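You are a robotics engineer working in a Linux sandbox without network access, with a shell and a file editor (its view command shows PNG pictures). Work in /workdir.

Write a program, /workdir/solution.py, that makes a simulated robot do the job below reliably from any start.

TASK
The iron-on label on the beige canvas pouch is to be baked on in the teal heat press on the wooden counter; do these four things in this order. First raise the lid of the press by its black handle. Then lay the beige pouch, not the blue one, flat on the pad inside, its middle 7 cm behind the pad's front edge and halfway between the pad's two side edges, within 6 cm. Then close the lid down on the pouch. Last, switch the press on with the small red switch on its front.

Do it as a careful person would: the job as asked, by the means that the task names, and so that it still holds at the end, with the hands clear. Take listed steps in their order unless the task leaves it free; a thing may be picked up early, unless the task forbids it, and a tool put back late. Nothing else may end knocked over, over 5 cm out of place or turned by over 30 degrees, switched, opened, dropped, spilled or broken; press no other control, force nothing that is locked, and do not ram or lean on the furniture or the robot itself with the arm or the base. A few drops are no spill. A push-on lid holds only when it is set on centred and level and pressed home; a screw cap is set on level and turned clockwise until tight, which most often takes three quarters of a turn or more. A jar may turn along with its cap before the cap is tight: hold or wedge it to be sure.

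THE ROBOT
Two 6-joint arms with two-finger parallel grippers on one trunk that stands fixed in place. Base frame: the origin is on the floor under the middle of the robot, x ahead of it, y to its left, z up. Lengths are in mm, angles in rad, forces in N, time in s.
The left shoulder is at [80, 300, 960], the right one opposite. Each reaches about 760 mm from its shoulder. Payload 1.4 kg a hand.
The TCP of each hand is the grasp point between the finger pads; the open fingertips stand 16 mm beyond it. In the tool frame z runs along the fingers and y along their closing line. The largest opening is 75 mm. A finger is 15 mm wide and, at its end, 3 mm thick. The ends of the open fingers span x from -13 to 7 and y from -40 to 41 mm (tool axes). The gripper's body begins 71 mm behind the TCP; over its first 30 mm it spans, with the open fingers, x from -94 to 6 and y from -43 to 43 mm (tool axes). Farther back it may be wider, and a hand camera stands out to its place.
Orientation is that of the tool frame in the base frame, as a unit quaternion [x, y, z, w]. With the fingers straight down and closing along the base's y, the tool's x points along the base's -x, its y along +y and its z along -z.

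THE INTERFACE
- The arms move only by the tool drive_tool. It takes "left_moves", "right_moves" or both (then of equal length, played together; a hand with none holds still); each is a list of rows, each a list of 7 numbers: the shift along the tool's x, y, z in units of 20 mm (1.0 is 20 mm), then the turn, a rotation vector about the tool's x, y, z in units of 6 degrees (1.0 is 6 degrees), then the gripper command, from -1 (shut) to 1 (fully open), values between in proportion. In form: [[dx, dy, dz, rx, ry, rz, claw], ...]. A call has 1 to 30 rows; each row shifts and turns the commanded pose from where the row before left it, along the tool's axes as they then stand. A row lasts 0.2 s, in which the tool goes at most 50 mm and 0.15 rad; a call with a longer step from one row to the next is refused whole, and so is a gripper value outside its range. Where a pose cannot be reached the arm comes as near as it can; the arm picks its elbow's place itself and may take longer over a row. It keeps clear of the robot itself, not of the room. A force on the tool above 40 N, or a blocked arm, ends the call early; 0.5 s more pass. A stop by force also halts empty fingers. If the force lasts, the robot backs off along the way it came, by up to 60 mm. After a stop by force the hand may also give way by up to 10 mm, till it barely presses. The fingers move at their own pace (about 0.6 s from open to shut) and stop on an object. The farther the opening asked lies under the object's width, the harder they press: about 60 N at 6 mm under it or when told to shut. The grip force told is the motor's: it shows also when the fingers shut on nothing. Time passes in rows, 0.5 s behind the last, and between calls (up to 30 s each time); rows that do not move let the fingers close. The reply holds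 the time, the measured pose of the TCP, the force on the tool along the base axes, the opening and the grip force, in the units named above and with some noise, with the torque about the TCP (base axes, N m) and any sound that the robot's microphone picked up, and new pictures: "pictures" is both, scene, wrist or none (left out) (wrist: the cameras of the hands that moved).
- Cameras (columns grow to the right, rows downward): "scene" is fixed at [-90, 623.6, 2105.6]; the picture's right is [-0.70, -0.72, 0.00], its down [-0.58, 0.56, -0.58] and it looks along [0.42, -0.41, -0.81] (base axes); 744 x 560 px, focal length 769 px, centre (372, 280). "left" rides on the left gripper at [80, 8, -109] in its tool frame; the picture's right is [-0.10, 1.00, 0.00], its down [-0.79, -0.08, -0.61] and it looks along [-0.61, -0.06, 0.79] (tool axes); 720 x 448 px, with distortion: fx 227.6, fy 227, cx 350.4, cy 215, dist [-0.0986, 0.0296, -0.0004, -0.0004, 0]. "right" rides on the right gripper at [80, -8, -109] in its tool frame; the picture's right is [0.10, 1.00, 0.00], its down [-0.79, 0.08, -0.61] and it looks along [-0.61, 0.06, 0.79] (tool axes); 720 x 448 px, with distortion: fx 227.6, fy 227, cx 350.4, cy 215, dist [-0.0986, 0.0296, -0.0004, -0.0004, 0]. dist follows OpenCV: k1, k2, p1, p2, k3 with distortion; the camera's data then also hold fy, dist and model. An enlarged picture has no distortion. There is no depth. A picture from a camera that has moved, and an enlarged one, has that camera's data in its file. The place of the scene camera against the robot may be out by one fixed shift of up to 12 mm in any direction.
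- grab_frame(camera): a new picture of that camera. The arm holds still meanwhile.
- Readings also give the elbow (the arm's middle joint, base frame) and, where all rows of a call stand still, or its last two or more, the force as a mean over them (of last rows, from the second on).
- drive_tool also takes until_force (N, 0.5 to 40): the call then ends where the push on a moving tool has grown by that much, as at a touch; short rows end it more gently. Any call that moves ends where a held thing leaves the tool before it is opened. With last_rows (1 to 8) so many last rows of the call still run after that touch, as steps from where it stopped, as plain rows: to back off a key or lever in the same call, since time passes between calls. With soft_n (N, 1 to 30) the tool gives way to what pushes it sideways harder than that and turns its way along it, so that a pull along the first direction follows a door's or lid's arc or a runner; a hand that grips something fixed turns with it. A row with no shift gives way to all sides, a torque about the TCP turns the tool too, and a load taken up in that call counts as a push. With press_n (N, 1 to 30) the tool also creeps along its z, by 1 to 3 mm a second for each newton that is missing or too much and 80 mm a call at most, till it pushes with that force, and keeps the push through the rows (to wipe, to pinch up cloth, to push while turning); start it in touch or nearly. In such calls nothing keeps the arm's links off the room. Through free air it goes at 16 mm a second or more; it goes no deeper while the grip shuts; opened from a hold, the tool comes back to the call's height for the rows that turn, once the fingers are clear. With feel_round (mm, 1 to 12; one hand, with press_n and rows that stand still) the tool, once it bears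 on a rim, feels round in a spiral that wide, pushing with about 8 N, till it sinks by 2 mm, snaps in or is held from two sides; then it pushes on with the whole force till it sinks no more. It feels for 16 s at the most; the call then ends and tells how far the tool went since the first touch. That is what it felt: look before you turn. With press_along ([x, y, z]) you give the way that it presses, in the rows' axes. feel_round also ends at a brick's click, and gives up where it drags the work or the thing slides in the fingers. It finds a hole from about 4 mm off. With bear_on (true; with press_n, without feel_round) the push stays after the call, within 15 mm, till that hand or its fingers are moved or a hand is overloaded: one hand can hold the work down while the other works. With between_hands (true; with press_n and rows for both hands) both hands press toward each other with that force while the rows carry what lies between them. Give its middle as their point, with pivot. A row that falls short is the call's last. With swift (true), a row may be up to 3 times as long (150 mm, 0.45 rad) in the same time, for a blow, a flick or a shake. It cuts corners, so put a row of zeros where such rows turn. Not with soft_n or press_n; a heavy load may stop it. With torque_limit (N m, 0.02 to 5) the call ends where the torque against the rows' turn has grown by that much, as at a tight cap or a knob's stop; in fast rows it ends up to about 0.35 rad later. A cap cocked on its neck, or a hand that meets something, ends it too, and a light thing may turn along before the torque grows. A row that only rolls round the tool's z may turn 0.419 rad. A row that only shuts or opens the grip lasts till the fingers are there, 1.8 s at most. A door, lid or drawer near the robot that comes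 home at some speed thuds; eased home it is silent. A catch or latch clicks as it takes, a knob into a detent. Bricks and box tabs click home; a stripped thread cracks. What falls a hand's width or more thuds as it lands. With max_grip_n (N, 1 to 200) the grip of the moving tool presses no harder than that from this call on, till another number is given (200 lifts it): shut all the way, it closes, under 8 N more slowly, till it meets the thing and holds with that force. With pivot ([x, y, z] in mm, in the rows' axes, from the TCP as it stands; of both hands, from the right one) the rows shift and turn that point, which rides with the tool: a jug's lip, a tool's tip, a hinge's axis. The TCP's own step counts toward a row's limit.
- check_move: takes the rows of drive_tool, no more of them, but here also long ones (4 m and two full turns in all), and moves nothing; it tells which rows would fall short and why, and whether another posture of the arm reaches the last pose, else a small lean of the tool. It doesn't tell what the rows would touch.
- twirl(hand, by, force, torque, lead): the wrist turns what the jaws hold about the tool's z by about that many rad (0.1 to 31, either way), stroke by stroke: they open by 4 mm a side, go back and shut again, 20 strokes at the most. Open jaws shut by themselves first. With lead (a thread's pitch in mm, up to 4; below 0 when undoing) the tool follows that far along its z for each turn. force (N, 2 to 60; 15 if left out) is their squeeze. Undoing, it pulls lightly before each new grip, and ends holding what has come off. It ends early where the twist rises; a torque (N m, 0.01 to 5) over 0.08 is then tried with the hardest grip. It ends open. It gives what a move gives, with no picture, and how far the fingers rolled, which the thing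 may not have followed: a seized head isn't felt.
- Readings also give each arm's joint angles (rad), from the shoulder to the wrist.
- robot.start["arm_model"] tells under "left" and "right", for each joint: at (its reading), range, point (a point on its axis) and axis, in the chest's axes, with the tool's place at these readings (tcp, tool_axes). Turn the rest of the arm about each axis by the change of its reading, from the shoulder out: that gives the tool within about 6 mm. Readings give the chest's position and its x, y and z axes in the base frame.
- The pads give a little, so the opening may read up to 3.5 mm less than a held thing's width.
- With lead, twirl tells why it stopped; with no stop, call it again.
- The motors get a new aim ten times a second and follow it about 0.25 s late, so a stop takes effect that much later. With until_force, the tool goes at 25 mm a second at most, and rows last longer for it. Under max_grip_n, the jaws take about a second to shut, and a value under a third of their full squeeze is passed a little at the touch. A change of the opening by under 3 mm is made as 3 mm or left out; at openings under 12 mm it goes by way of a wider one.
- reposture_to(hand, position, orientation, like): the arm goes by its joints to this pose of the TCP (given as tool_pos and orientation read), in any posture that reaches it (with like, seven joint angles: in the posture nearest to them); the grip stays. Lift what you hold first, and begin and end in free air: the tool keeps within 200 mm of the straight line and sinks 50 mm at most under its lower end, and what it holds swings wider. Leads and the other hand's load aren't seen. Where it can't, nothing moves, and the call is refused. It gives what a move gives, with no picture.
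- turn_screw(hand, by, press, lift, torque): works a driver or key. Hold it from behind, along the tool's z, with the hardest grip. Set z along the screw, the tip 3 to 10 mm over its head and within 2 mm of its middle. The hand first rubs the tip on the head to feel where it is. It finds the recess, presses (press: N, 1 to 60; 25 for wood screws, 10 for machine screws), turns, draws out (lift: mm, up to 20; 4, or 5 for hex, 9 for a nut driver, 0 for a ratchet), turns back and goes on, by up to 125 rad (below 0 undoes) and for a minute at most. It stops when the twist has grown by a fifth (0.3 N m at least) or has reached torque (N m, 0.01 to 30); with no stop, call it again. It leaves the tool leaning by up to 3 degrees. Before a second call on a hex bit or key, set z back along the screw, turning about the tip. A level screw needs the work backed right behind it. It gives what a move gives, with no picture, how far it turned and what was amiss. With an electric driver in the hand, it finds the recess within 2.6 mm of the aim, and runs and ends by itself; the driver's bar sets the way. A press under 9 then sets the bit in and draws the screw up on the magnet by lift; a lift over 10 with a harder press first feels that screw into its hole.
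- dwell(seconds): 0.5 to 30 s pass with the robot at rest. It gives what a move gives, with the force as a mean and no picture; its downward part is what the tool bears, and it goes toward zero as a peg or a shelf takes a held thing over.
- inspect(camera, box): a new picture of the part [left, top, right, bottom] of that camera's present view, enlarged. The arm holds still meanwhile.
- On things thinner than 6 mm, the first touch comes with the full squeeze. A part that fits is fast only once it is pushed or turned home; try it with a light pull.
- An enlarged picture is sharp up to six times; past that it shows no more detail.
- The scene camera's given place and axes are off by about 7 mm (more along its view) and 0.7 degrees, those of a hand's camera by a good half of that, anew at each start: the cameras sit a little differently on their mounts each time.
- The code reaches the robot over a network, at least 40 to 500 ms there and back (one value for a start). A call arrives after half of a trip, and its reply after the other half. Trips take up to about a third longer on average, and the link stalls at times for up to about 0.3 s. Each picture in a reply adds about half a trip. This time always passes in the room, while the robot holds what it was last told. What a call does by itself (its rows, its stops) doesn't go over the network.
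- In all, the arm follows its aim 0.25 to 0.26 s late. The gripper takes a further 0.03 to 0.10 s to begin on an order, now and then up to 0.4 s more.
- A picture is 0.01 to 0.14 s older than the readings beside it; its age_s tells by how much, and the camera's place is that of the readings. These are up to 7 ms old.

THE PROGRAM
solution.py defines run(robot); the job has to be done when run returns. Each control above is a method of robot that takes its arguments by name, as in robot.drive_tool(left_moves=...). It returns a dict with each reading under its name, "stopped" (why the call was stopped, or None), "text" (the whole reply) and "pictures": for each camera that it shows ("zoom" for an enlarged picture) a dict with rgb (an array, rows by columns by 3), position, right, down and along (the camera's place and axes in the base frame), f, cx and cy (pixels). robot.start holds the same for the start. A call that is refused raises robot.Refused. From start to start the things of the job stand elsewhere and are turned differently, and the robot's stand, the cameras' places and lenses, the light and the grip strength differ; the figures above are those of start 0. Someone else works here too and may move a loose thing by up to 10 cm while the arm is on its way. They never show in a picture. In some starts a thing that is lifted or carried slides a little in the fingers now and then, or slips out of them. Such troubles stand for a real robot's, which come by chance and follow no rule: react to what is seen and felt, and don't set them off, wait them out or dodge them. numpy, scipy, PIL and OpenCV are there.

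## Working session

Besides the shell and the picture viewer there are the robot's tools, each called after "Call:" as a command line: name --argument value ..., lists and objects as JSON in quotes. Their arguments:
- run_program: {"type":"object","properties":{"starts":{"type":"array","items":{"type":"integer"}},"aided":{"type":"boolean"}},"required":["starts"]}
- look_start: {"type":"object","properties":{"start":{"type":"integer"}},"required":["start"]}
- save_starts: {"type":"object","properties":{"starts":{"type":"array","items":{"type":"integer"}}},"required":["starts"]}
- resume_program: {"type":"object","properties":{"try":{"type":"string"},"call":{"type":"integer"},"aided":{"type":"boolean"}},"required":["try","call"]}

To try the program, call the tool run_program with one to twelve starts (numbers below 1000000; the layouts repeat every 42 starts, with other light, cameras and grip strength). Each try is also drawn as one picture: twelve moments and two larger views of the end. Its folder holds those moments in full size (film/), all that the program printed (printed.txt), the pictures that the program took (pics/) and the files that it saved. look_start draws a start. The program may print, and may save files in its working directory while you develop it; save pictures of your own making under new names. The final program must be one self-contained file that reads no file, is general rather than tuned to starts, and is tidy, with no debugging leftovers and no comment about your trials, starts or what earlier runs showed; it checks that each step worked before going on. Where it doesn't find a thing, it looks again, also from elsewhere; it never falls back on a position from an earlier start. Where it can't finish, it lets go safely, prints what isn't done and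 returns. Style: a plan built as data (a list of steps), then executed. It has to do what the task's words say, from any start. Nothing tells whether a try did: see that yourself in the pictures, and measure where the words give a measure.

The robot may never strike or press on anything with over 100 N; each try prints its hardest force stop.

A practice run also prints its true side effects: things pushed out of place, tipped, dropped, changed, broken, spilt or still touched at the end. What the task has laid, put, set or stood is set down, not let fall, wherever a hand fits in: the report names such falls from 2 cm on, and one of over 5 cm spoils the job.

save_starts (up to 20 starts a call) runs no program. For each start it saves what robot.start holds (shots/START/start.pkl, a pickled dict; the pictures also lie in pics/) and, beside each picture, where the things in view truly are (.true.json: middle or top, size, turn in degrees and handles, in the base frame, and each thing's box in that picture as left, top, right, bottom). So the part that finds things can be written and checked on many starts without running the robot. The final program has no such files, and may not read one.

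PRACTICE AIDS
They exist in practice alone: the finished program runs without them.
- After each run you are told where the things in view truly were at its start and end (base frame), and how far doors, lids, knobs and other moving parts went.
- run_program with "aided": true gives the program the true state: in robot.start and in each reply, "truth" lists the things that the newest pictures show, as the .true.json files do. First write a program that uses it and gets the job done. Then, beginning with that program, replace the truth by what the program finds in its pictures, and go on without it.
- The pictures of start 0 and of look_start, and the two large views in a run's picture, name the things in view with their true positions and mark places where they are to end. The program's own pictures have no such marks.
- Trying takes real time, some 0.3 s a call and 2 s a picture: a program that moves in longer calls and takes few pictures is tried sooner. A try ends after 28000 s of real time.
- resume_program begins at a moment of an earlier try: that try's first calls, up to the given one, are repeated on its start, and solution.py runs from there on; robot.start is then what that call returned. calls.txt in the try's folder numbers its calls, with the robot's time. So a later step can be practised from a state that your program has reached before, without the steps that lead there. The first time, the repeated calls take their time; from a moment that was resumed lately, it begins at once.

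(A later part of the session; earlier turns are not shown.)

```bash
cd /workdir; ls; ls dev; ls runs; cat dev/part1.py
```

```text
dev
pics
runs
shots
solution.py
start0
summ.py
__pycache__
calib.pkl
calib.py
dbg.py
kin.py
lib.py
model.py
mont.py
part1.py
reach.py
t1.py
t2.py
t3.py
t4.py
t5.py
vis.py
004_start0
005_start0
006_start1
006_start21
006_start3
006_start38
006_start42
006_start8
007_start0
008_start0
"""Bake the iron-on label onto the beige pouch in the heat press.

The job is the list PLAN at the end of this file: raise the lid, lay the pouch on the pad, close
the lid, switch on. Every step is repeated until a picture shows that it is done.

Places are given in the press's frame, in mm: u runs from its front to its back, v to the left and
w up, from the middle of its front edge on the counter. The scene camera finds that frame. The
arms' readings are some degrees and millimetres off, so before each touch the hand's own camera is
matched to a model of the press and the pouch, which tells where the hand truly is.
"""
import itertools
from collections import namedtuple

import cv2
import numpy as np
from scipy.ndimage import map_coordinates
from scipy.spatial.transform import Rotation

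U, V, W = np.eye(3)

# The press, the counter and the pouch (mm, degrees).
HINGE = np.array([360.0, 0.0, 130.0])
BAR = np.array([-30.0, 0.0, 170.0])
BAR_WIDTH = 19.0
PAD_FRONT, PAD_BACK, PAD_HALF_WIDTH, PAD_TOP = 30.0, 280.0, 140.0, 75.0
SWITCH_PIVOT = np.array([0.0, -120.0, 28.0])
SWITCH_ON = 40.0
TRIM_WIDTH = 12.0
POUCH_HALF = np.array([90.0, 75.0, 3.0])
LABEL_HALF = 52.5

# The job.
GOAL = np.array([PAD_FRONT + 70.0, 0.0])
LID_AIM, LID_OPEN, LID_SHUT = 54.0, 47.0, 0.8

# The gripper (mm).
FINGER_TIP = 16.0
FULL_OPENING = 75.0


class Trouble(Exception):
    """The job cannot go on."""


# ---------------------------------------------------------------------------------- geometry

def unit(vector):
    return np.asarray(vector, float) / np.linalg.norm(vector)


def turn(axis, angle):
    """The matrix of a turn by angle (rad) about a unit axis."""
    x, y, z = axis
    skew = np.array([[0, -z, y], [z, 0, -x], [-y, x, 0]])
    return np.eye(3) + np.sin(angle) * skew + (1 - np.cos(angle)) * skew @ skew


def angle_about(axis, a, b):
    """The turn about a unit axis that brings vector a over vector b."""
    return np.arctan2(axis @ np.cross(a, b), a @ b - (a @ axis) * (b @ axis))


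def rotation_vector(matrix):
    return Rotation.from_matrix(matrix).as_rotvec()


def tool_axes(pitch, yaw, side, across=None):
    """Fingers pitched down and yawed left (degrees), closing up and down or square to `across`.

    The hand's camera is on the left for side 1 and on the right for side -1.
    """
    z = turn(W, np.radians(yaw)) @ turn(V, np.radians(pitch)) @ U
    y = side * unit(np.cross(z, np.cross(W, z) if across is None else across))
    return np.column_stack([np.cross(y, z), y, z])


def between(start, end, step, step_angle):
    """Poses along the straight way from one pose (left out) to another."""
    (p0, r0), (p1, r1) = start, end
    spin = rotation_vector(r0.T @ r1)
    count = int(max(np.linalg.norm(p1 - p0) / step, np.linalg.norm(spin) / step_angle)) + 1
    shares = np.arange(1, count + 1) / count
    turns = Rotation.from_rotvec(shares[:, None] * spin).as_matrix()
    return [(p0 + share * (p1 - p0), r0 @ part) for share, part in zip(shares, turns)]


# ------------------------------------------------------------------------------------- model

Box = namedtuple("Box", "name tone centre axes half rounding")
POUCH_KEYS = ("pouch_u", "pouch_v", "pouch_w", "pouch_yaw")


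def bar_at(lid):
    return HINGE + turn(V, np.radians(lid)) @ (BAR - HINGE)


def pouch_pose(state):
    return (np.array([state["pouch_u"], state["pouch_v"], state["pouch_w"]]),
            turn(W, np.radians(state["pouch_yaw"])))


def without_pouch(state):
    return {key: value for key, value in state.items() if key not in POUCH_KEYS}


def model(state):
    """The press, and the pouch if its place is known, as boxes with rounded edges.

    The state holds the angles of lid and switch, the u of the counter's edge and the pouch's pose.
    """
    def box(name, tone, low, high, rounding, axes=np.eye(3), pivot=HINGE):
        low, high = np.array(low, float), np.array(high, float)
        centre = pivot + axes @ ((low + high) / 2 - pivot)
        return Box(name, tone, centre, axes, (high - low) / 2, rounding)

    lid = turn(V, np.radians(state["lid"]))
    lever = turn(V, np.radians(state["switch"] - SWITCH_ON / 2))
    boxes = [
        box("base", "teal", (0, -150, 0), (410, 150, 56), 9),
        box("pad", "red", (PAD_FRONT, -PAD_HALF_WIDTH, 56), (PAD_BACK, PAD_HALF_WIDTH, PAD_TOP), 1.5),
        box("post", "teal", (336, -60, 48), (410, 60, 121), 9),
        box("dial", None, (-20, -65, 17), (0, -35, 47), 3),
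        box("switch", "red", (-22, -127, 25), (0, -113, 31), 1.5, lever, SWITCH_PIVOT),
        box("platen", None, (30, -140, 81), (280, 140, 97), 1, lid),
        box("lid", "teal", (29, -141, 93), (281, 141, 125), 10, lid),
        box("beam", None, (150, -30, 125), (370, 30, 143), 3, lid),
        box("bar", "black", (-39.5, -90, 160.5), (-20.5, 90, 179.5), 9.4, lid),
    ]
    root = np.array([60.0, 0.0, 123.0])
    slope = turn(V, angle_about(V, U, root - BAR))
    for v in (-100, 100):
        centre = HINGE + lid @ ((root + BAR) / 2 + v * V - HINGE)
        boxes.append(Box("leg", "black", centre, lid @ slope, np.array([48, 9.5, 9.5]), 9.4))
    if "pouch_u" in state:
        centre, axes = pouch_pose(state)
        boxes.append(Box("pouch", "canvas", centre, axes, POUCH_HALF, 0.5))
        boxes.append(Box("label", "label", centre + 3.1 * W, axes,
                         np.array([LABEL_HALF, LABEL_HALF, 0.1]), 0.0))
    boxes.append(box("trim", "trim", (state["edge"], -600, -0.1), (state["edge"] + TRIM_WIDTH, 170, 0), 0))
    return boxes


def stacked(boxes):
    return Box(*(np.array(column) for column in zip(*boxes)))


def gripper_hulls(opening):
    """Corner points, in tool axes, of the two fingers, the gripper's body and its motor."""
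    outline = [(7, 16, 3), (-13, 16, 3), (8, -12, 13), (-25, -12, 13), (-50, -32, 20),
               (8, -58, 30), (-40, -58, 30), (-92, -45, 25), (-92, -58, 30)]
    fingers = [np.array([(x, side * (opening / 2 + y), z) for x, z, thick in outline for y in (0, thick)])
               for side in (-1, 1)]
    body = np.array(list(itertools.product((6, -44, -94), (-43, 0, 43), (-60, -101))), float)
    motor = np.array(list(itertools.product((-14, -74), (-30, 30), (-101, -135))), float)
    return fingers + [body, motor]


# ------------------------------------------------------------------------------------ vision

TONES = ("teal", "red", "black", "trim", "canvas", "label")
CAMERA_KEYS = ("shift_u", "shift_v", "shift_w", "turn_u", "turn_v", "turn_w")
Match = namedtuple("Match", "state names good")


class View:
    """A picture and the pose in the press's frame that its camera is believed to have.

    A fit corrects that pose by a shift (mm) and a turn (degrees) about `pivot`.
    """

    def __init__(self, picture, eye, axes, pivot=None):
        self.picture, self.eye, self.axes = picture, eye, axes
        self.pivot = eye if pivot is None else pivot
        self.rgb = cv2.GaussianBlur(picture["rgb"].astype(np.float32), (0, 0), 0.7)
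        self.open = np.pad(np.ones(np.subtract(self.rgb.shape[:2], 6), np.uint8), 3)
        red, green, blue = self.rgb.transpose(2, 0, 1) + 5
        total = red + green + blue
        grey = 1.5 - 10 * np.ptp(self.rgb, axis=2) / total
        self.tones = np.stack([
            np.clip((green - red) / total / 0.14 + 0.1, 0, 1) * np.clip(2.6 - 20 * (blue - green) / total, 0, 1),
            np.clip(((red - 2 * green + blue) / total - 0.08) / 0.12, 0, 1),
            np.clip((380 - total) / 150, 0, 1) * np.clip(grey, 0, 1),
            -1.5 * np.log(total),
            np.minimum(np.log(green / red) + 0.3 * np.log(blue / green), 0.05) / 0.15,
            (np.log(blue) - 0.5 * np.log(red)) / 0.25,
        ])

    def hide(self, points):
        """Leave out the part of the picture that a convex thing covers."""
        pixels, _ = self.project(points)
        hull = cv2.convexHull(np.clip(pixels, -5000, 5000).astype(np.int32))
        cv2.fillConvexPoly(self.open, hull, 0)
        cv2.polylines(self.open, [hull], True, 0, 12)

    def pose(self, correction):
        """Place and axes of the camera after a correction, or after each of a stack of them."""
        spin = Rotation.from_rotvec(np.radians(correction[..., 3:])).as_matrix()
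        return self.pivot + correction[..., :3] + spin @ (self.eye - self.pivot), spin @ self.axes

    def project(self, points, correction=np.zeros(6)):
        """The pixels of points, and whether each lies in the open part of the picture."""
        eye, axes = self.pose(correction)
        local = (points - eye[..., None, :]) @ axes
        flat = local[..., :2] / np.maximum(local[..., 2:], 1.0)
        square = (flat ** 2).sum(-1, keepdims=True)
        k1, k2 = self.picture.get("dist", (0, 0))[:2]
        focal = [self.picture["f"], self.picture.get("fy", self.picture["f"])]
        bounded = np.minimum(square, 5)
        pixels = flat * (1 + k1 * bounded + k2 * bounded ** 2) * focal + [self.picture["cx"], self.picture["cy"]]
        return pixels, (local[..., 2] > 10) & (self.open[self.index(pixels)] > 0)

    def index(self, pixels):
        rows, columns = self.open.shape
        return (np.clip(pixels[..., 1], 0, rows - 1).astype(int),
                np.clip(pixels[..., 0], 0, columns - 1).astype(int))

    def sample(self, image, pixels):
        return map_coordinates(image, [pixels[..., 1] - 0.5, pixels[..., 0] - 0.5], order=1, mode="nearest")


def correction_in(state):
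    return np.array([state.get(key, 0.0) for key in CAMERA_KEYS])


class Outline:
    """Points on the model's contours that a camera can see, each with the tone on its inner side."""

    def __init__(self, view, state, spacing=10.0):
        self.view = view
        self.eye = view.pose(correction_in(state))[0]
        boxes = model(state)
        rows = []
        for number, box in enumerate(boxes):
            seen_from = (self.eye - box.centre) @ box.axes
            for along, *signs in itertools.product(range(3), (-1, 1), (-1, 1)):
                others = [(along + 1) % 3, (along + 2) % 3]
                facing = signs * seen_from[others] > box.half[others]
                length = box.half[along] - box.rounding
                outer_trim = box.name == "trim" and (along != 1 or signs[1] < 0)
                if box.tone and facing[0] != facing[1] and length > 1 and not outer_trim:
                    count = max(3, int(2 * length / spacing))
                    spots = np.zeros((count, 3))
                    spots[:, others] = signs
                    spots[:, along] = 0.95 * ((np.arange(count) + 0.5) / count * 2 - 1)
                    rows += [(number, along, *spot) for spot in spots]
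        self.rows = np.array(rows)
        self.rows = self.rows[self.stands_out(stacked(boxes), state)]
        owners = self.rows[:, 0].astype(int)
        self.names = np.array([box.name for box in boxes])[owners]
        self.tones = np.array([TONES.index(boxes[owner].tone) for owner in owners], int)
        self.points, outward, along = self.place(state)
        correction = correction_in(state)
        self.pixels, self.inside = view.project(self.points, correction)
        tangent = view.project(self.points + along, correction)[0] - self.pixels
        normal = tangent[:, ::-1] * [1, -1] / (np.linalg.norm(tangent, axis=1, keepdims=True) + 1e-9)
        away = view.project(self.points + outward, correction)[0] - self.pixels
        self.normals = normal * np.sign((normal * away).sum(1, keepdims=True))

    def place(self, state):
        """The contour points for a state, with their outward and lengthwise directions."""
        boxes = stacked(model(state))
        owner, along = self.rows[:, :2].astype(int).T
        axes, rounding, spots = boxes.axes[owner], boxes.rounding[owner, None], self.rows[:, 2:]
        core = boxes.centre[owner] + np.einsum("nij,nj->ni", axes, spots * (boxes.half[owner] - rounding))
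        lengthwise = axes[np.arange(len(owner)), :, along]
        corner = np.einsum("nij,nj->ni", axes, spots * (np.arange(3) != along[:, None]))
        outward = np.cross(lengthwise, core - self.eye)
        outward /= np.linalg.norm(outward, axis=1, keepdims=True)
        outward *= np.sign((outward * corner).sum(1, keepdims=True))
        return core + rounding * outward, outward, lengthwise

    def stands_out(self, boxes, state):
        """Which points are neither covered nor seen against a box of their own tone."""
        points, outward, _ = self.place(state)
        owner = self.rows[:, 0].astype(int)
        rays = points + 0.3 * outward - self.eye
        start = np.einsum("bi,bij->bj", self.eye - boxes.centre, boxes.axes)
        way = np.einsum("ni,bij->nbj", rays, boxes.axes) + 1e-9
        half = np.maximum(boxes.half - 1 - 0.2 * boxes.rounding[:, None], 0)
        low, high = (-half - start) / way, (half - start) / way
        enter, leave = np.minimum(low, high).max(2), np.maximum(low, high).min(2)
        enter[(enter >= leave) | (enter < 0)] = np.inf
        enter[np.arange(len(owner)), owner] = np.inf
        nearest = enter.min(1)
        alike = np.isfinite(nearest) & (boxes.tone[enter.argmin(1)] == boxes.tone[owner])
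        return (nearest > 1 - 3 / np.linalg.norm(rays, axis=1)) & ~alike

    def agreement(self, corrections, reach):
        """For each correction of the camera, how well the tones change across the contours."""
        pixels, inside = self.view.project(self.points, corrections)
        total = 0
        for share in (0.4, 1.0):
            inner, outer = (self.view.tones[(self.tones, *self.view.index(pixels + sign * share * reach * self.normals))]
                            for sign in (-1, 1))
            total = total + np.clip(inner - outer, -0.5, 1)
        return (total * inside).sum(-1) / 2

    def search(self, reach):
        """The picture's edge within reach (pixels) of each point, and whether there is one."""
        offsets = np.arange(-reach - 3, reach + 3.1, 0.5)
        lines = self.pixels[:, None] + offsets[:, None] * self.normals[:, None]
        profile = np.zeros(lines.shape[:2])
        for tone in set(self.tones):
            profile[self.tones == tone] = self.view.sample(self.view.tones[tone], lines[self.tones == tone])
        kernel = np.r_[np.ones(6), 0, -np.ones(6)] / 6
        drop = np.lib.stride_tricks.sliding_window_view(profile, len(kernel), axis=1) @ kernel
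        drop *= self.view.open[self.view.index(lines[:, 6:-6])]
        best = (np.minimum(drop, 0.7 + 0.3 * drop) * (1 - 0.3 * np.abs(offsets[6:-6]) / reach)).argmax(1)
        found = self.inside & (drop[np.arange(len(best)), best] > 0.3)
        fine = offsets[6:-6][best, None] + np.arange(-3, 3.1, 0.5)
        lines = self.pixels[:, None] + fine[..., None] * self.normals[:, None]
        colours = np.stack([self.view.sample(self.view.rgb[..., k], lines) for k in range(3)], -1)
        change = np.einsum("nsc,nc->ns", np.diff(colours, axis=1), colours[:, -1] - colours[:, 0])
        weight = np.maximum(change, 0) ** 2 + 1e-9
        return (weight * (fine[:, 1:] - 0.25)).sum(1) / weight.sum(1), found


def refine(view, state, prior, spread, reaches):
    """Move the values named in spread until the model's contours lie on the picture's edges.

    Each is held to its value in prior by its spread, a standard deviation.
    """
    keys = list(spread)
    sigma = np.array([spread[key] for key in keys])
    mean = np.array([prior.get(key, 0.0) for key in keys])
    state = {**dict.fromkeys(keys, 0.0), **state}
    for reach in reaches:
        outline = Outline(view, state)
        offsets, found = outline.search(reach)

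        def displacement(key):
            trial = {**state, key: state[key] + 0.05}
            points = outline.points if key in CAMERA_KEYS else outline.place(trial)[0]
            pixels = view.project(points, correction_in(trial))[0]
            return ((pixels - outline.pixels) * outline.normals).sum(1)[found] / 0.05

        slopes = np.column_stack([displacement(key) for key in keys])
        values, offsets = np.array([state[key] for key in keys]), offsets[found]
        step = np.zeros(len(keys))
        for scale in (1, 0.6, 0.4, 0.25, 0.25):
            weight = 1 / (1 + ((offsets - slopes @ step) / (scale * reach)) ** 2) / max(1.5, reach / 3) ** 2
            step = np.linalg.solve(slopes.T * weight @ slopes + np.diag(sigma ** -2.0),
                                   slopes.T * weight @ offsets + (mean - values) / sigma ** 2)
        state.update(zip(keys, values + step))
    outline = Outline(view, state)
    offsets, found = outline.search(4)
    return Match(state, outline.names[outline.inside], (found & (np.abs(offsets) < 1.8))[outline.inside])


def camera_spread(shift, angle):
    return dict(zip(CAMERA_KEYS, [shift] * 3 + [angle] * 3))


def register(view, state, spread):
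    """Fit a camera that may be far off: draw corrections, breed the best, refine the leaders."""
    sigma = np.array([spread[key] for key in CAMERA_KEYS])
    outline = Outline(view, state, spacing=20.0)
    random = np.random.default_rng(0)
    drawn = random.normal(size=(2500, 6)) * sigma
    for reach, scatter in ((16, 0.3), (10, 0.15), (6, 0.0)):
        score = outline.agreement(drawn, reach) - 0.7 * ((drawn / sigma) ** 2).sum(1)
        leaders = drawn[np.argsort(-score)[:30]]
        drawn = np.repeat(leaders, 50, axis=0) + random.normal(size=(1500, 6)) * sigma * scatter
    matches = [refine(view, {**state, **dict(zip(CAMERA_KEYS, start))}, state, spread, (14, 10, 7, 5, 4))
               for start in [np.zeros(6), *leaders[:12:3]]]
    return max(matches, key=lambda match: merit(match, sigma))


def merit(match, sigma):
    return match.good.sum() - 0.3 * (~match.good).sum() - ((correction_in(match.state) / sigma) ** 2).sum()


def scan(view, state, key, values):
    """Of the given values for one entry of the state, the one that suits the picture best."""
    return max(values, key=lambda value: Outline(view, {**state, key: value}).agreement(correction_in(state), 4))


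def find_press(picture):
    """The origin and axes of the press's frame from a scene picture, or None."""
    eye, axes = picture["position"], np.column_stack([picture[key] for key in ("right", "down", "along")])
    view = View(picture, eye, axes)
    state = {"lid": 0.0, "switch": 0.0, "edge": -70.0}
    teal = cv2.morphologyEx((view.tones[0] > 0.6).astype(np.uint8), cv2.MORPH_CLOSE, np.ones((9, 9)))
    _, _, stats, centres = cv2.connectedComponentsWithStats(teal)
    shifts = np.array([(u, v, 0, 0, 0, 0) for u in range(-45, 46, 15) for v in range(-45, 46, 15)], float)
    guesses = []
    for column, row in centres[1:][np.argsort(-stats[1:, cv2.CC_STAT_AREA])[:3]]:
        ray = axes @ [(column - picture["cx"]) / picture["f"], (row - picture["cy"]) / picture["f"], 1]
        for height in (750, 850, 950):
            middle = eye + ray * (height + 90 - eye[2]) / ray[2]
            if ray[2] > 0 or np.linalg.norm(middle[:2]) > 1300:
                continue
            for yaw in np.arctan2(middle[1], middle[0]) + np.radians(np.arange(-84, 85, 6)):
                frame = turn(W, yaw)
                origin = middle - frame @ (190, 0, 90)
                view.eye = view.pivot = (eye - origin) @ frame
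                view.axes = frame.T @ axes
                score = Outline(view, state, spacing=20.0).agreement(shifts, 8)
                guesses.append((score.max(), view.eye + shifts[score.argmax(), :3], view.axes))
    best = None
    for _, view.eye, view.axes in sorted(guesses, key=lambda guess: -guess[0])[:5]:
        view.pivot = np.array([190.0, 0.0, 90.0])
        spread = {**camera_spread(50, 0.7), "turn_w": 6}
        match = refine(view, state, state, spread, (14, 10, 7, 5, 4, 3))
        if best is None or match.good.sum() > best[0].good.sum():
            best = match, *view.pose(correction_in(match.state))
    if best is None or best[0].good.sum() < 90:
        return None
    _, local_eye, local_axes = best
    frame = axes @ local_axes.T
    middle = eye + frame @ (view.pivot - local_eye)
    frame = turn(W, np.arctan2(frame[1, 0], frame[0, 0]))
    return middle - frame @ view.pivot, frame, local_eye, local_axes


def label_spots(view, state, level, u_range, v_range):
    """Where, on a level surface, a pale square lies within a warmer rim: (score, u, v, yaw).

    The other pouch's label lies within a bluer rim and so does not count.
    """
    cell = 4.0
    us, vs = np.arange(*u_range, cell), np.arange(*v_range, cell)
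    grid = np.stack(np.meshgrid(us, vs, [level], indexing="ij"), -1).reshape(-1, 3)
    pixels, inside = view.project(grid, correction_in(state))
    red, green, blue = (view.sample(view.rgb[..., k], pixels).reshape(len(us), -1) + 5 for k in range(3))
    usable = (inside.reshape(red.shape) & (red > 75) & (green < 1.12 * red) & (green > 0.62 * red)
              & (blue < 1.25 * red)).astype(np.float32)
    paleness = np.log(blue) - 0.75 * np.log(red)

    def moments(kernel):
        share, first, second = (cv2.filter2D(usable * paleness ** power, -1, kernel / kernel.sum(),
                                             borderType=cv2.BORDER_CONSTANT) for power in range(3))
        mean = first / np.maximum(share, 1e-3)
        return share, mean, np.sqrt(np.maximum(second / np.maximum(share, 1e-3) - mean ** 2, 0))

    a, b = np.mgrid[-27:28, -27:28] * cell
    scores, yaws = [], np.arange(0, 90, 7.5)
    for cos, sin in zip(np.cos(np.radians(yaws)), np.sin(np.radians(yaws))):
        distance = np.maximum(np.abs(a * cos + b * sin), np.abs(b * cos - a * sin))
        inner = moments((distance < LABEL_HALF - 5).astype(np.float32))
        rim = moments(((distance > LABEL_HALF + 5) & (distance < POUCH_HALF[1] - 2)).astype(np.float32))
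        seen = np.minimum(inner[0], rim[0])
        scores.append((seen > 0.35) * seen ** 0.5 * (inner[1] - rim[1]) / (inner[2] + rim[2] + 0.08))
    scores = np.array(scores)
    spots = []
    for _ in range(3):
        k, i, j = np.unravel_index(scores.argmax(), scores.shape)
        if scores[k, i, j] > 0.5:
            spots.append((scores[k, i, j], us[i], vs[j], yaws[k]))
        scores[:, max(i - 15, 0):i + 16, max(j - 15, 0):j + 16] = 0
    return spots


def find_pouch(view, state, spread):
    """A match with the beige pouch on the counter or on the pad, or None."""
    state = without_pouch(state)
    surfaces = [(0.0, (state["edge"] - 80, 520), (-800, 200))]
    if state["lid"] > 20:
        surfaces.append((PAD_TOP, (PAD_FRONT - 90, PAD_BACK + 20), (-220, 220)))
    spots = [(*spot, level) for level, *ranges in surfaces
             for spot in label_spots(view, state, level + 2 * POUCH_HALF[2], *ranges)]
    for _, u, v, yaw, level in sorted(spots, reverse=True):
        matches = []
        for quarter in (0, 90):
            guess = {**state, **dict(zip(POUCH_KEYS, (u, v, level + POUCH_HALF[2], yaw + quarter)))}
            prior = {key: value for key, value in guess.items() if key not in CAMERA_KEYS}
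            free = {**spread, "pouch_u": 40, "pouch_v": 40, "pouch_yaw": 15}
            matches.append(refine(view, guess, prior, free, (12, 9, 7, 5, 4)))
        match = max(matches, key=lambda match: match.good[match.names == "pouch"].sum())
        label, rim = match.good[match.names == "label"], match.good[match.names == "pouch"]
        if label.sum() >= max(16, 0.6 * len(label)) and rim.sum() >= max(12, 0.35 * len(rim)):
            return match
    return None
```

```bash
cd /workdir/dev; cat kin.py; echo ------; cat lib.py; echo ------; cat t5.py; echo -----; cat dbg.py; echo ----; cat ../solution.py; nproc
```

```text
import numpy as np
from scipy.spatial.transform import Rotation as Rot

def unit(v):
    v=np.asarray(v,float); return v/np.linalg.norm(v)

def spin(axis, a):
    x,y,z=axis; c,s=np.cos(a),np.sin(a); C=1-c
    return np.array([[c+x*x*C,x*y*C-z*s,x*z*C+y*s],[y*x*C+z*s,c+y*y*C,y*z*C-x*s],[z*x*C-y*s,z*y*C+x*s,c+z*z*C]])

class Chain:
    def __init__(self, start, hand):
        m=start['arm_model'][hand]
        o=np.array(start['chest position']); A=np.array(start['chest axes']).T
        self.idx=[i for i,r in enumerate(m['range']) if r[1]>r[0]]
        self.at=np.array(m['at'])[self.idx]
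        self.lo,self.hi=np.array(m['range'])[self.idx].T
        self.pt=np.array(m['point'])[self.idx]@A.T+o
        self.ax=np.array([unit(A@np.array(m['axis'][i])) for i in self.idx])
        self.tcp=A@np.array(m['tcp'])+o
        self.R=Rot.from_matrix(A@np.array(m['tool_axes']).T).as_matrix()
    def fk(self,q):
        R=np.eye(3); t=np.zeros(3); pts=[]; axs=[]
        for p,a,d in zip(self.pt,self.ax,q-self.at):
            pts.append(R@p+t); axs.append(R@a)
            S=spin(a,d); t=t+R@(p-S@p); R=R@S
        return R@self.tcp+t, R@self.R, np.array(pts), np.array(axs)
    def ik(self,p,R,q,iters=60):
        q=np.array(q,float)
        for _ in range(iters):
            p0,R0,pts,axs=self.fk(q)
            e=np.r_[p-p0,200*Rot.from_matrix(R@R0.T).as_rotvec()]
            if np.abs(e).max()<0.05: break
            J=np.vstack([np.cross(axs,p0-pts).T,200*axs.T])
            d=np.linalg.solve(J.T@J+ (25+0.02*e@e)*np.eye(6),J.T@e)
            q=np.clip(q+d,self.lo,self.hi)
        return q,np.linalg.norm(e)

def angle_about(axis,a,b):
    return np.arctan2(axis@np.cross(a,b),a@b-(a@axis)*(b@axis))
def exact(c,p,R):
    r,a=c.pt,c.ax
    W0=r[5]+a[5]*((r[4]-r[5])@a[5]); G=R@c.R.T; W=p+G@(W0-c.tcp)
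    t1=angle_about(a[0],W0-r[0],W-r[0]); B=spin(a[0],-t1); W=r[0]+B@(W-r[0]); z=B@G@a[5]
    n=a[1]; side=np.cross(a[4],a[5])@n
    t5=(np.arcsin(np.clip(z@n,-1,1))-np.arcsin(a[5]@n))*np.sign(side)
    tilt=angle_about(n,spin(a[4],t5)@a[5],z)
    P=W-spin(n,tilt)@(W0-r[3])-r[1]; up,fo=r[2]-r[1],r[3]-r[2]
    cosb=(P@P-up@up-fo@fo)/(2*np.linalg.norm(up)*np.linalg.norm(fo))
    if abs(cosb)>1: return None
    t3=np.arccos(cosb)-angle_about(n,up,fo)
    t2=angle_about(n,up+spin(n,t3)@fo,P)
    rest=(spin(n,tilt)@spin(a[4],t5)).T@B@G
    t6=angle_about(a[5],a[4],rest@a[4])
    q=c.at+[t1,t2,t3,tilt-t2-t3,t5,t6]; mid=(c.lo+c.hi)/2
    return (q-mid+np.pi)%(2*np.pi)-np.pi+mid
------
import numpy as np, pickle, json
from scipy.spatial.transform import Rotation as Rot
from kin import *
np.set_printoptions(precision=2,suppress=True,linewidth=200)

def pose(r,h):
    return np.array(r[h+'_tool_pos'],float), Rot.from_quat(r[h+'_orientation']).as_matrix()

def frame(z,y):
    z=unit(z); y=np.asarray(y,float); y=unit(y-z*(y@z)); return np.column_stack([np.cross(y,z),y,z])

def rows_between(p0,R0,p1,R1,claw,step=30,turn=0.12):
    rv=Rot.from_matrix(R0.T@R1).as_rotvec()
    n=max(1,int(np.ceil(max(np.linalg.norm(p1-p0)/step,np.linalg.norm(rv)/turn))))
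    out=[]; R=R0
    for i in range(n):
        out.append([*(R.T@(p1-p0)/n/20),*(rv/n/np.radians(6)),claw])
        R=R@Rot.from_rotvec(rv/n).as_matrix()
    return [[float(v) for v in r] for r in out]

class Arm:
    def __init__(s,robot,h):
        s.robot=robot; s.h=h; s.r=robot.start; s.p,s.R=pose(s.r,h); s.claw=float(np.clip(s.r[h+'_width']/37.5-1,-1,1))
    def show(s,tag=''):
        p,R=pose(s.r,s.h)
        print(tag,s.h,'t=%.1f'%s.r['time_s'],'p',p,'err',p-s.p,'rot',np.degrees(Rot.from_matrix(R@s.R.T).as_rotvec()),'F',s.r[s.h+'_contact_force'],'w',s.r[s.h+'_width'],s.r[s.h+'_gripper_force'],'q',s.r[s.h+'_joint angles'],s.r['stopped'])
        extra=[l for l in s.r['text'].split('\n') if not l.startswith(('left_','right_','time_s','chest'))]
        if extra: print('   ',extra)
    def go(s,p=None,R=None,claw=None,step=30,turn=0.12,tag='',hold=0,**kw):
        p=s.p if p is None else np.array(p,float); R=s.R if R is None else R
        if claw is not None: s.claw=claw
        rows=rows_between(s.p,s.R,p,R,s.claw,step,turn)+[[0.]*6+[s.claw]]*hold
        s.p,s.R=p,R
        pics=kw.pop('pictures',None)
        for i in range(0,len(rows),30):
            k=dict(kw)
            if pics and i+30>=len(rows): k['pictures']=pics
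            s.r=s.robot.drive_tool(**{s.h+'_moves':rows[i:i+30]},**k)
            if s.r['stopped']: break
        s.show(tag)
        if s.r['stopped']: s.p,s.R=pose(s.r,s.h)
        return s.r
    def jump(s,p,R,like=None,tag=''):
        kw={} if like is None else {'like':like}
        s.r=s.robot.reposture_to(hand=s.h,position=[float(v) for v in p],orientation=[float(v) for v in Rot.from_matrix(R).as_quat()],**kw)
        s.p,s.R=np.array(p,float),R; s.show(tag); return s.r

def project(cam,P):
    d=np.atleast_2d(P)-cam['position']
    x=d@cam['right']/(d@cam['along']); y=d@cam['down']/(d@cam['along'])
    if 'dist' in cam:
        k1,k2,p1,p2,k3=cam['dist']; r2=x*x+y*y; g=1+k1*r2+k2*r2*r2+k3*r2**3
        x,y=x*g+2*p1*x*y+p2*(r2+2*x*x), y*g+p1*(r2+2*y*y)+2*p2*x*y
    return np.stack([cam['cx']+cam['f']*x,cam['cy']+cam.get('fy',cam['f'])*y],-1)
def box_round(cam,P,m=10):
    uv=project(cam,P); h,w=cam['rgb'].shape[:2]
    return [int(max(0,uv[:,0].min()-m)),int(max(0,uv[:,1].min()-m)),int(min(w,uv[:,0].max()+m)),int(min(h,uv[:,1].max()+m))]

SEEDS=[[0,0.3,2.0,0.5,1.57,0],[0,0.6,2.2,-1.0,1.57,1.57],[0,0.6,2.2,-1.0,1.57,-1.57],[0,1.0,0.8,0,1.57,1.57],[0,1.0,0.8,0,1.57,-1.57],[0,0.5,1.5,1.0,1.57,0]]
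def solve(c,p,R,q0=None):
    best=None
    seeds=([q0] if q0 is not None else [])
    for s in SEEDS:
        s=np.array(s,float); d=p-c.pt[0]; s[0]=np.arctan2(d[1],d[0])*c.ax[0][2]; seeds.append(s)
    for s in seeds:
        q,e=c.ik(p,R,s)
        if e<0.5 and q[2]>0.3: return q
    return None
def margin(c,q):
    lo=c.lo.copy(); lo[2]=0.24
    return min((q-lo).min(),(c.hi-q).min())

class Arm2(Arm):
    """stateless: always plans from the measured pose"""
    def __init__(s,robot,h,model=None):
        super().__init__(robot,h); s.c=Chain(model or robot.start,h)
    @property
    def q(s): return np.array(s.r[s.h+'_joint angles'])[s.c.idx]
    @property
    def now(s): return pose(s.r,s.h)
    def path(s,poses,claw=None,step=30,turn=0.12,tag='',hold=0,**kw):
        if claw is not None: s.claw=claw
        p0,R0=s.now; rows=[]
        for p,R in poses:
            rows+=rows_between(p0,R0,p,R,s.claw,step,turn); p0,R0=p,R
        rows+=[[0.]*6+[s.claw]]*hold
        s.p,s.R=p0,R0
        return s.send(rows,tag,**kw)
    def send(s,rows,tag='',**kw):
        pics=kw.pop('pictures',None)
        for i in range(0,len(rows),30):
            k=dict(kw)
            if pics and i+30>=len(rows): k['pictures']=pics
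            s.r=s.robot.drive_tool(**{s.h+'_moves':rows[i:i+30]},**k)
            if s.r['stopped']: break
        s.show(tag); return s.r
    def line(s,p=None,R=None,**kw):
        p0,R0=s.now
        return s.path([(p0 if p is None else np.array(p,float),R0 if R is None else R)],**kw)
    def grip(s,claw,tag='grip',n=1,**kw):
        s.claw=claw; return s.send([[0.]*6+[claw]]*n,tag,**kw)
    def joint(s,p,R,**kw):
        p=np.array(p,float); q1=solve(s.c,p,R,s.q); assert q1 is not None, 'unreachable'
        q0=s.q; n=int(np.ceil(np.abs(q1-q0).max()/0.07))+1
        return s.path([s.c.fk(q0+(q1-q0)*t)[:2] for t in np.linspace(0,1,n+1)[1:]],step=45,turn=0.14,**kw)
    def show(s,tag=''):
        p,R=pose(s.r,s.h)
        tr={t['name']:t for t in s.r.get('truth') or []}
        ex=''
        if 'heat press lid' in tr: ex+=' lid %.1f'%tr['heat press lid']['now']
        if 'heat press power switch' in tr: ex+=' sw %.1f'%tr['heat press power switch']['now']
        if 'canvas pouch' in tr: t=tr['canvas pouch']; ex+=' pouch %s yaw %s tilt %s'%(t['centre'],t['yaw'],t['tilt'])
        print(tag,s.h[0],'t=%.1f'%s.r['time_s'],'p',p.round(1),'err',(p-s.p).round(1),'rot',np.degrees(Rot.from_matrix(R@s.R.T).as_rotvec()).round(1),'F',s.r[s.h+'_contact_force'],'T',s.r[s.h+'_wrist_torque'],'w',s.r[s.h+'_width'],s.r[s.h+'_gripper_force'],'q',s.q,s.r['stopped'],ex)
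        extra=[l for l in s.r['text'].split('\n') if not l.startswith(('left_','right_','time_s','chest')) and 'joints allow' not in l]
        if extra: print('   ',extra)
def aim(pitch,yaw):
    a,b=np.radians([pitch,yaw]); return np.array([np.cos(a)*np.cos(b),np.cos(a)*np.sin(b),-np.sin(a)])
def solve(c,p,R,q0=None):
    q=exact(c,np.array(p,float),R)
    return q if q is not None and margin(c,q)>0 else None
def side(pitch,yaw,flip):
    return frame(aim(pitch,yaw),[0,0,flip])
def nudge(A,d,step=8,**kw):
    R=A.now[1]; return A.send(rows_between(np.zeros(3),R,np.array(d,float),R,A.claw,step=step),**kw)
------
import part1 as M, pickle, json, glob, os, time, sys, numpy as np
from dbg import overlay
np.set_printoptions(precision=1,suppress=True,linewidth=200)
ids=[int(a) for a in sys.argv[1:]] or sorted(int(os.path.basename(d)) for d in glob.glob('../shots/*'))
for i in ids:
    s=pickle.load(open(f'../shots/{i}/start.pkl','rb')); d={}
    for c in ('left','right','scene'):
        for x in json.load(open(f'../shots/{i}/pics/000_{c}.true.json'))['things']: d[x['name']]=x
    l=d['heat press lid']; v=M.unit(l['axis']); u=np.array([v[1],-v[0],0]); O=np.array(l['handles'][0])+30*u-170*M.W; A=np.column_stack([u,v,M.W])
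    t=time.time(); r=M.find_press(s['pictures']['scene'])
    if r is None: print(i,'NO PRESS'); continue
    o,F,eye,axes=r; view=M.View(s['pictures']['scene'],eye,axes); st={'lid':0.,'switch':0.,'edge':-70.}
    t1=time.time()-t
    e=M.scan(view,st,'edge',np.arange(-160,-20,2.)); m0=M.refine(view,dict(st,edge=e),dict(st,edge=e),{'edge':5},(4,3))
    m=M.find_pouch(view,st,{})
    p=d['canvas pouch']; tp=(np.array(p['centre'])-O)@A; ty=p['yaw']-np.degrees(np.arctan2(u[1],u[0]))
    print(i,'dO',o-O,'yaw %.1f'%np.degrees(M.rotation_vector(F@A.T)[2]),'n',m0.good.sum(),len(m0.good),'edge %.1f'%m0.state['edge'],'pouch',m and (M.pouch_pose(m.state)[0]-tp, round((m.state['pouch_yaw']-ty+90)%180-90,1), int(m.good[m.names=='label'].sum()),int(m.good[m.names=='pouch'].sum())),'t %.1f %.1f'%(t1,time.time()-t))
    overlay(M,view,(m or m0).state).save(f'/tmp/s{i}.png')
-----
import numpy as np, cv2
from PIL import Image
def overlay(M,view,state):
    o=M.Outline(view,state); off,found=o.search(4); im=view.picture['rgb'].copy()
    im[view.open==0]=(im[view.open==0]*0.6+[0,0,60]).astype(np.uint8)
    for p,i,g in zip(o.pixels,o.inside,found&(np.abs(off)<1.8)):
        if i: cv2.circle(im,tuple(np.round((p-.5)*8).astype(int).tolist()),10,(0,255,0) if g else (255,0,255),-1,cv2.LINE_AA,3)
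    return Image.fromarray(im)
----
import sys; sys.path.insert(0,'/workdir/dev')
from lib import *
def run(robot):
    S0=robot.start
    L=Arm2(robot,'left',S0); Rr=Arm2(robot,'right',S0)
    R=side(40,20,1); z=R[:,2]; c=np.array([573,-89,856.])
    Rr.line(Rr.now[0]+[-40,0,120])
    Rr.joint(c+[-70,-30,110],R,tag='view',pictures='both',claw=-1)
    Rr.line(c-16*z+[0,0,25],R,tag='above',pictures='both')
    for k in range(4): nudge(Rr,[0,0,-10],5,tag='down')
    nudge(Rr,[-30,0,0],tag='drag',pictures='scene')
    nudge(Rr,[-30,0,0],tag='drag',pictures='both')
    nudge(Rr,[0,0,90],15,tag='lift',pictures='both')
    R=side(20,10,1); z=R[:,2]; y=R[:,1]
    def tcp(tip): return np.array(tip)-16*z+32*y
    Rr.line(tcp([470,-20,950]),R,claw=0.7)
    Rr.line(tcp([480,70,875]),R,tag='pre',pictures='both')
    robot.inspect(camera='right',box=[230,70,470,220])
    Rr.line(tcp([505,76,856]),R,tag='low',step=8,pictures='both')
    robot.inspect(camera='right',box=[230,110,470,260])
    nudge(Rr,[0,0,-8],4,tag='touch')
    nudge(Rr,[42,4,0],6,tag='in',pictures='both')
    robot.inspect(camera='right',box=[230,110,470,260])
    for k in range(6): nudge(Rr,[0,0,10],5,tag='up',pictures='right' and 'wrist')
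    nudge(Rr,[-60,0,0],tag='out',pictures='both')
    robot.inspect(camera='right',box=[230,70,470,220])
2
```

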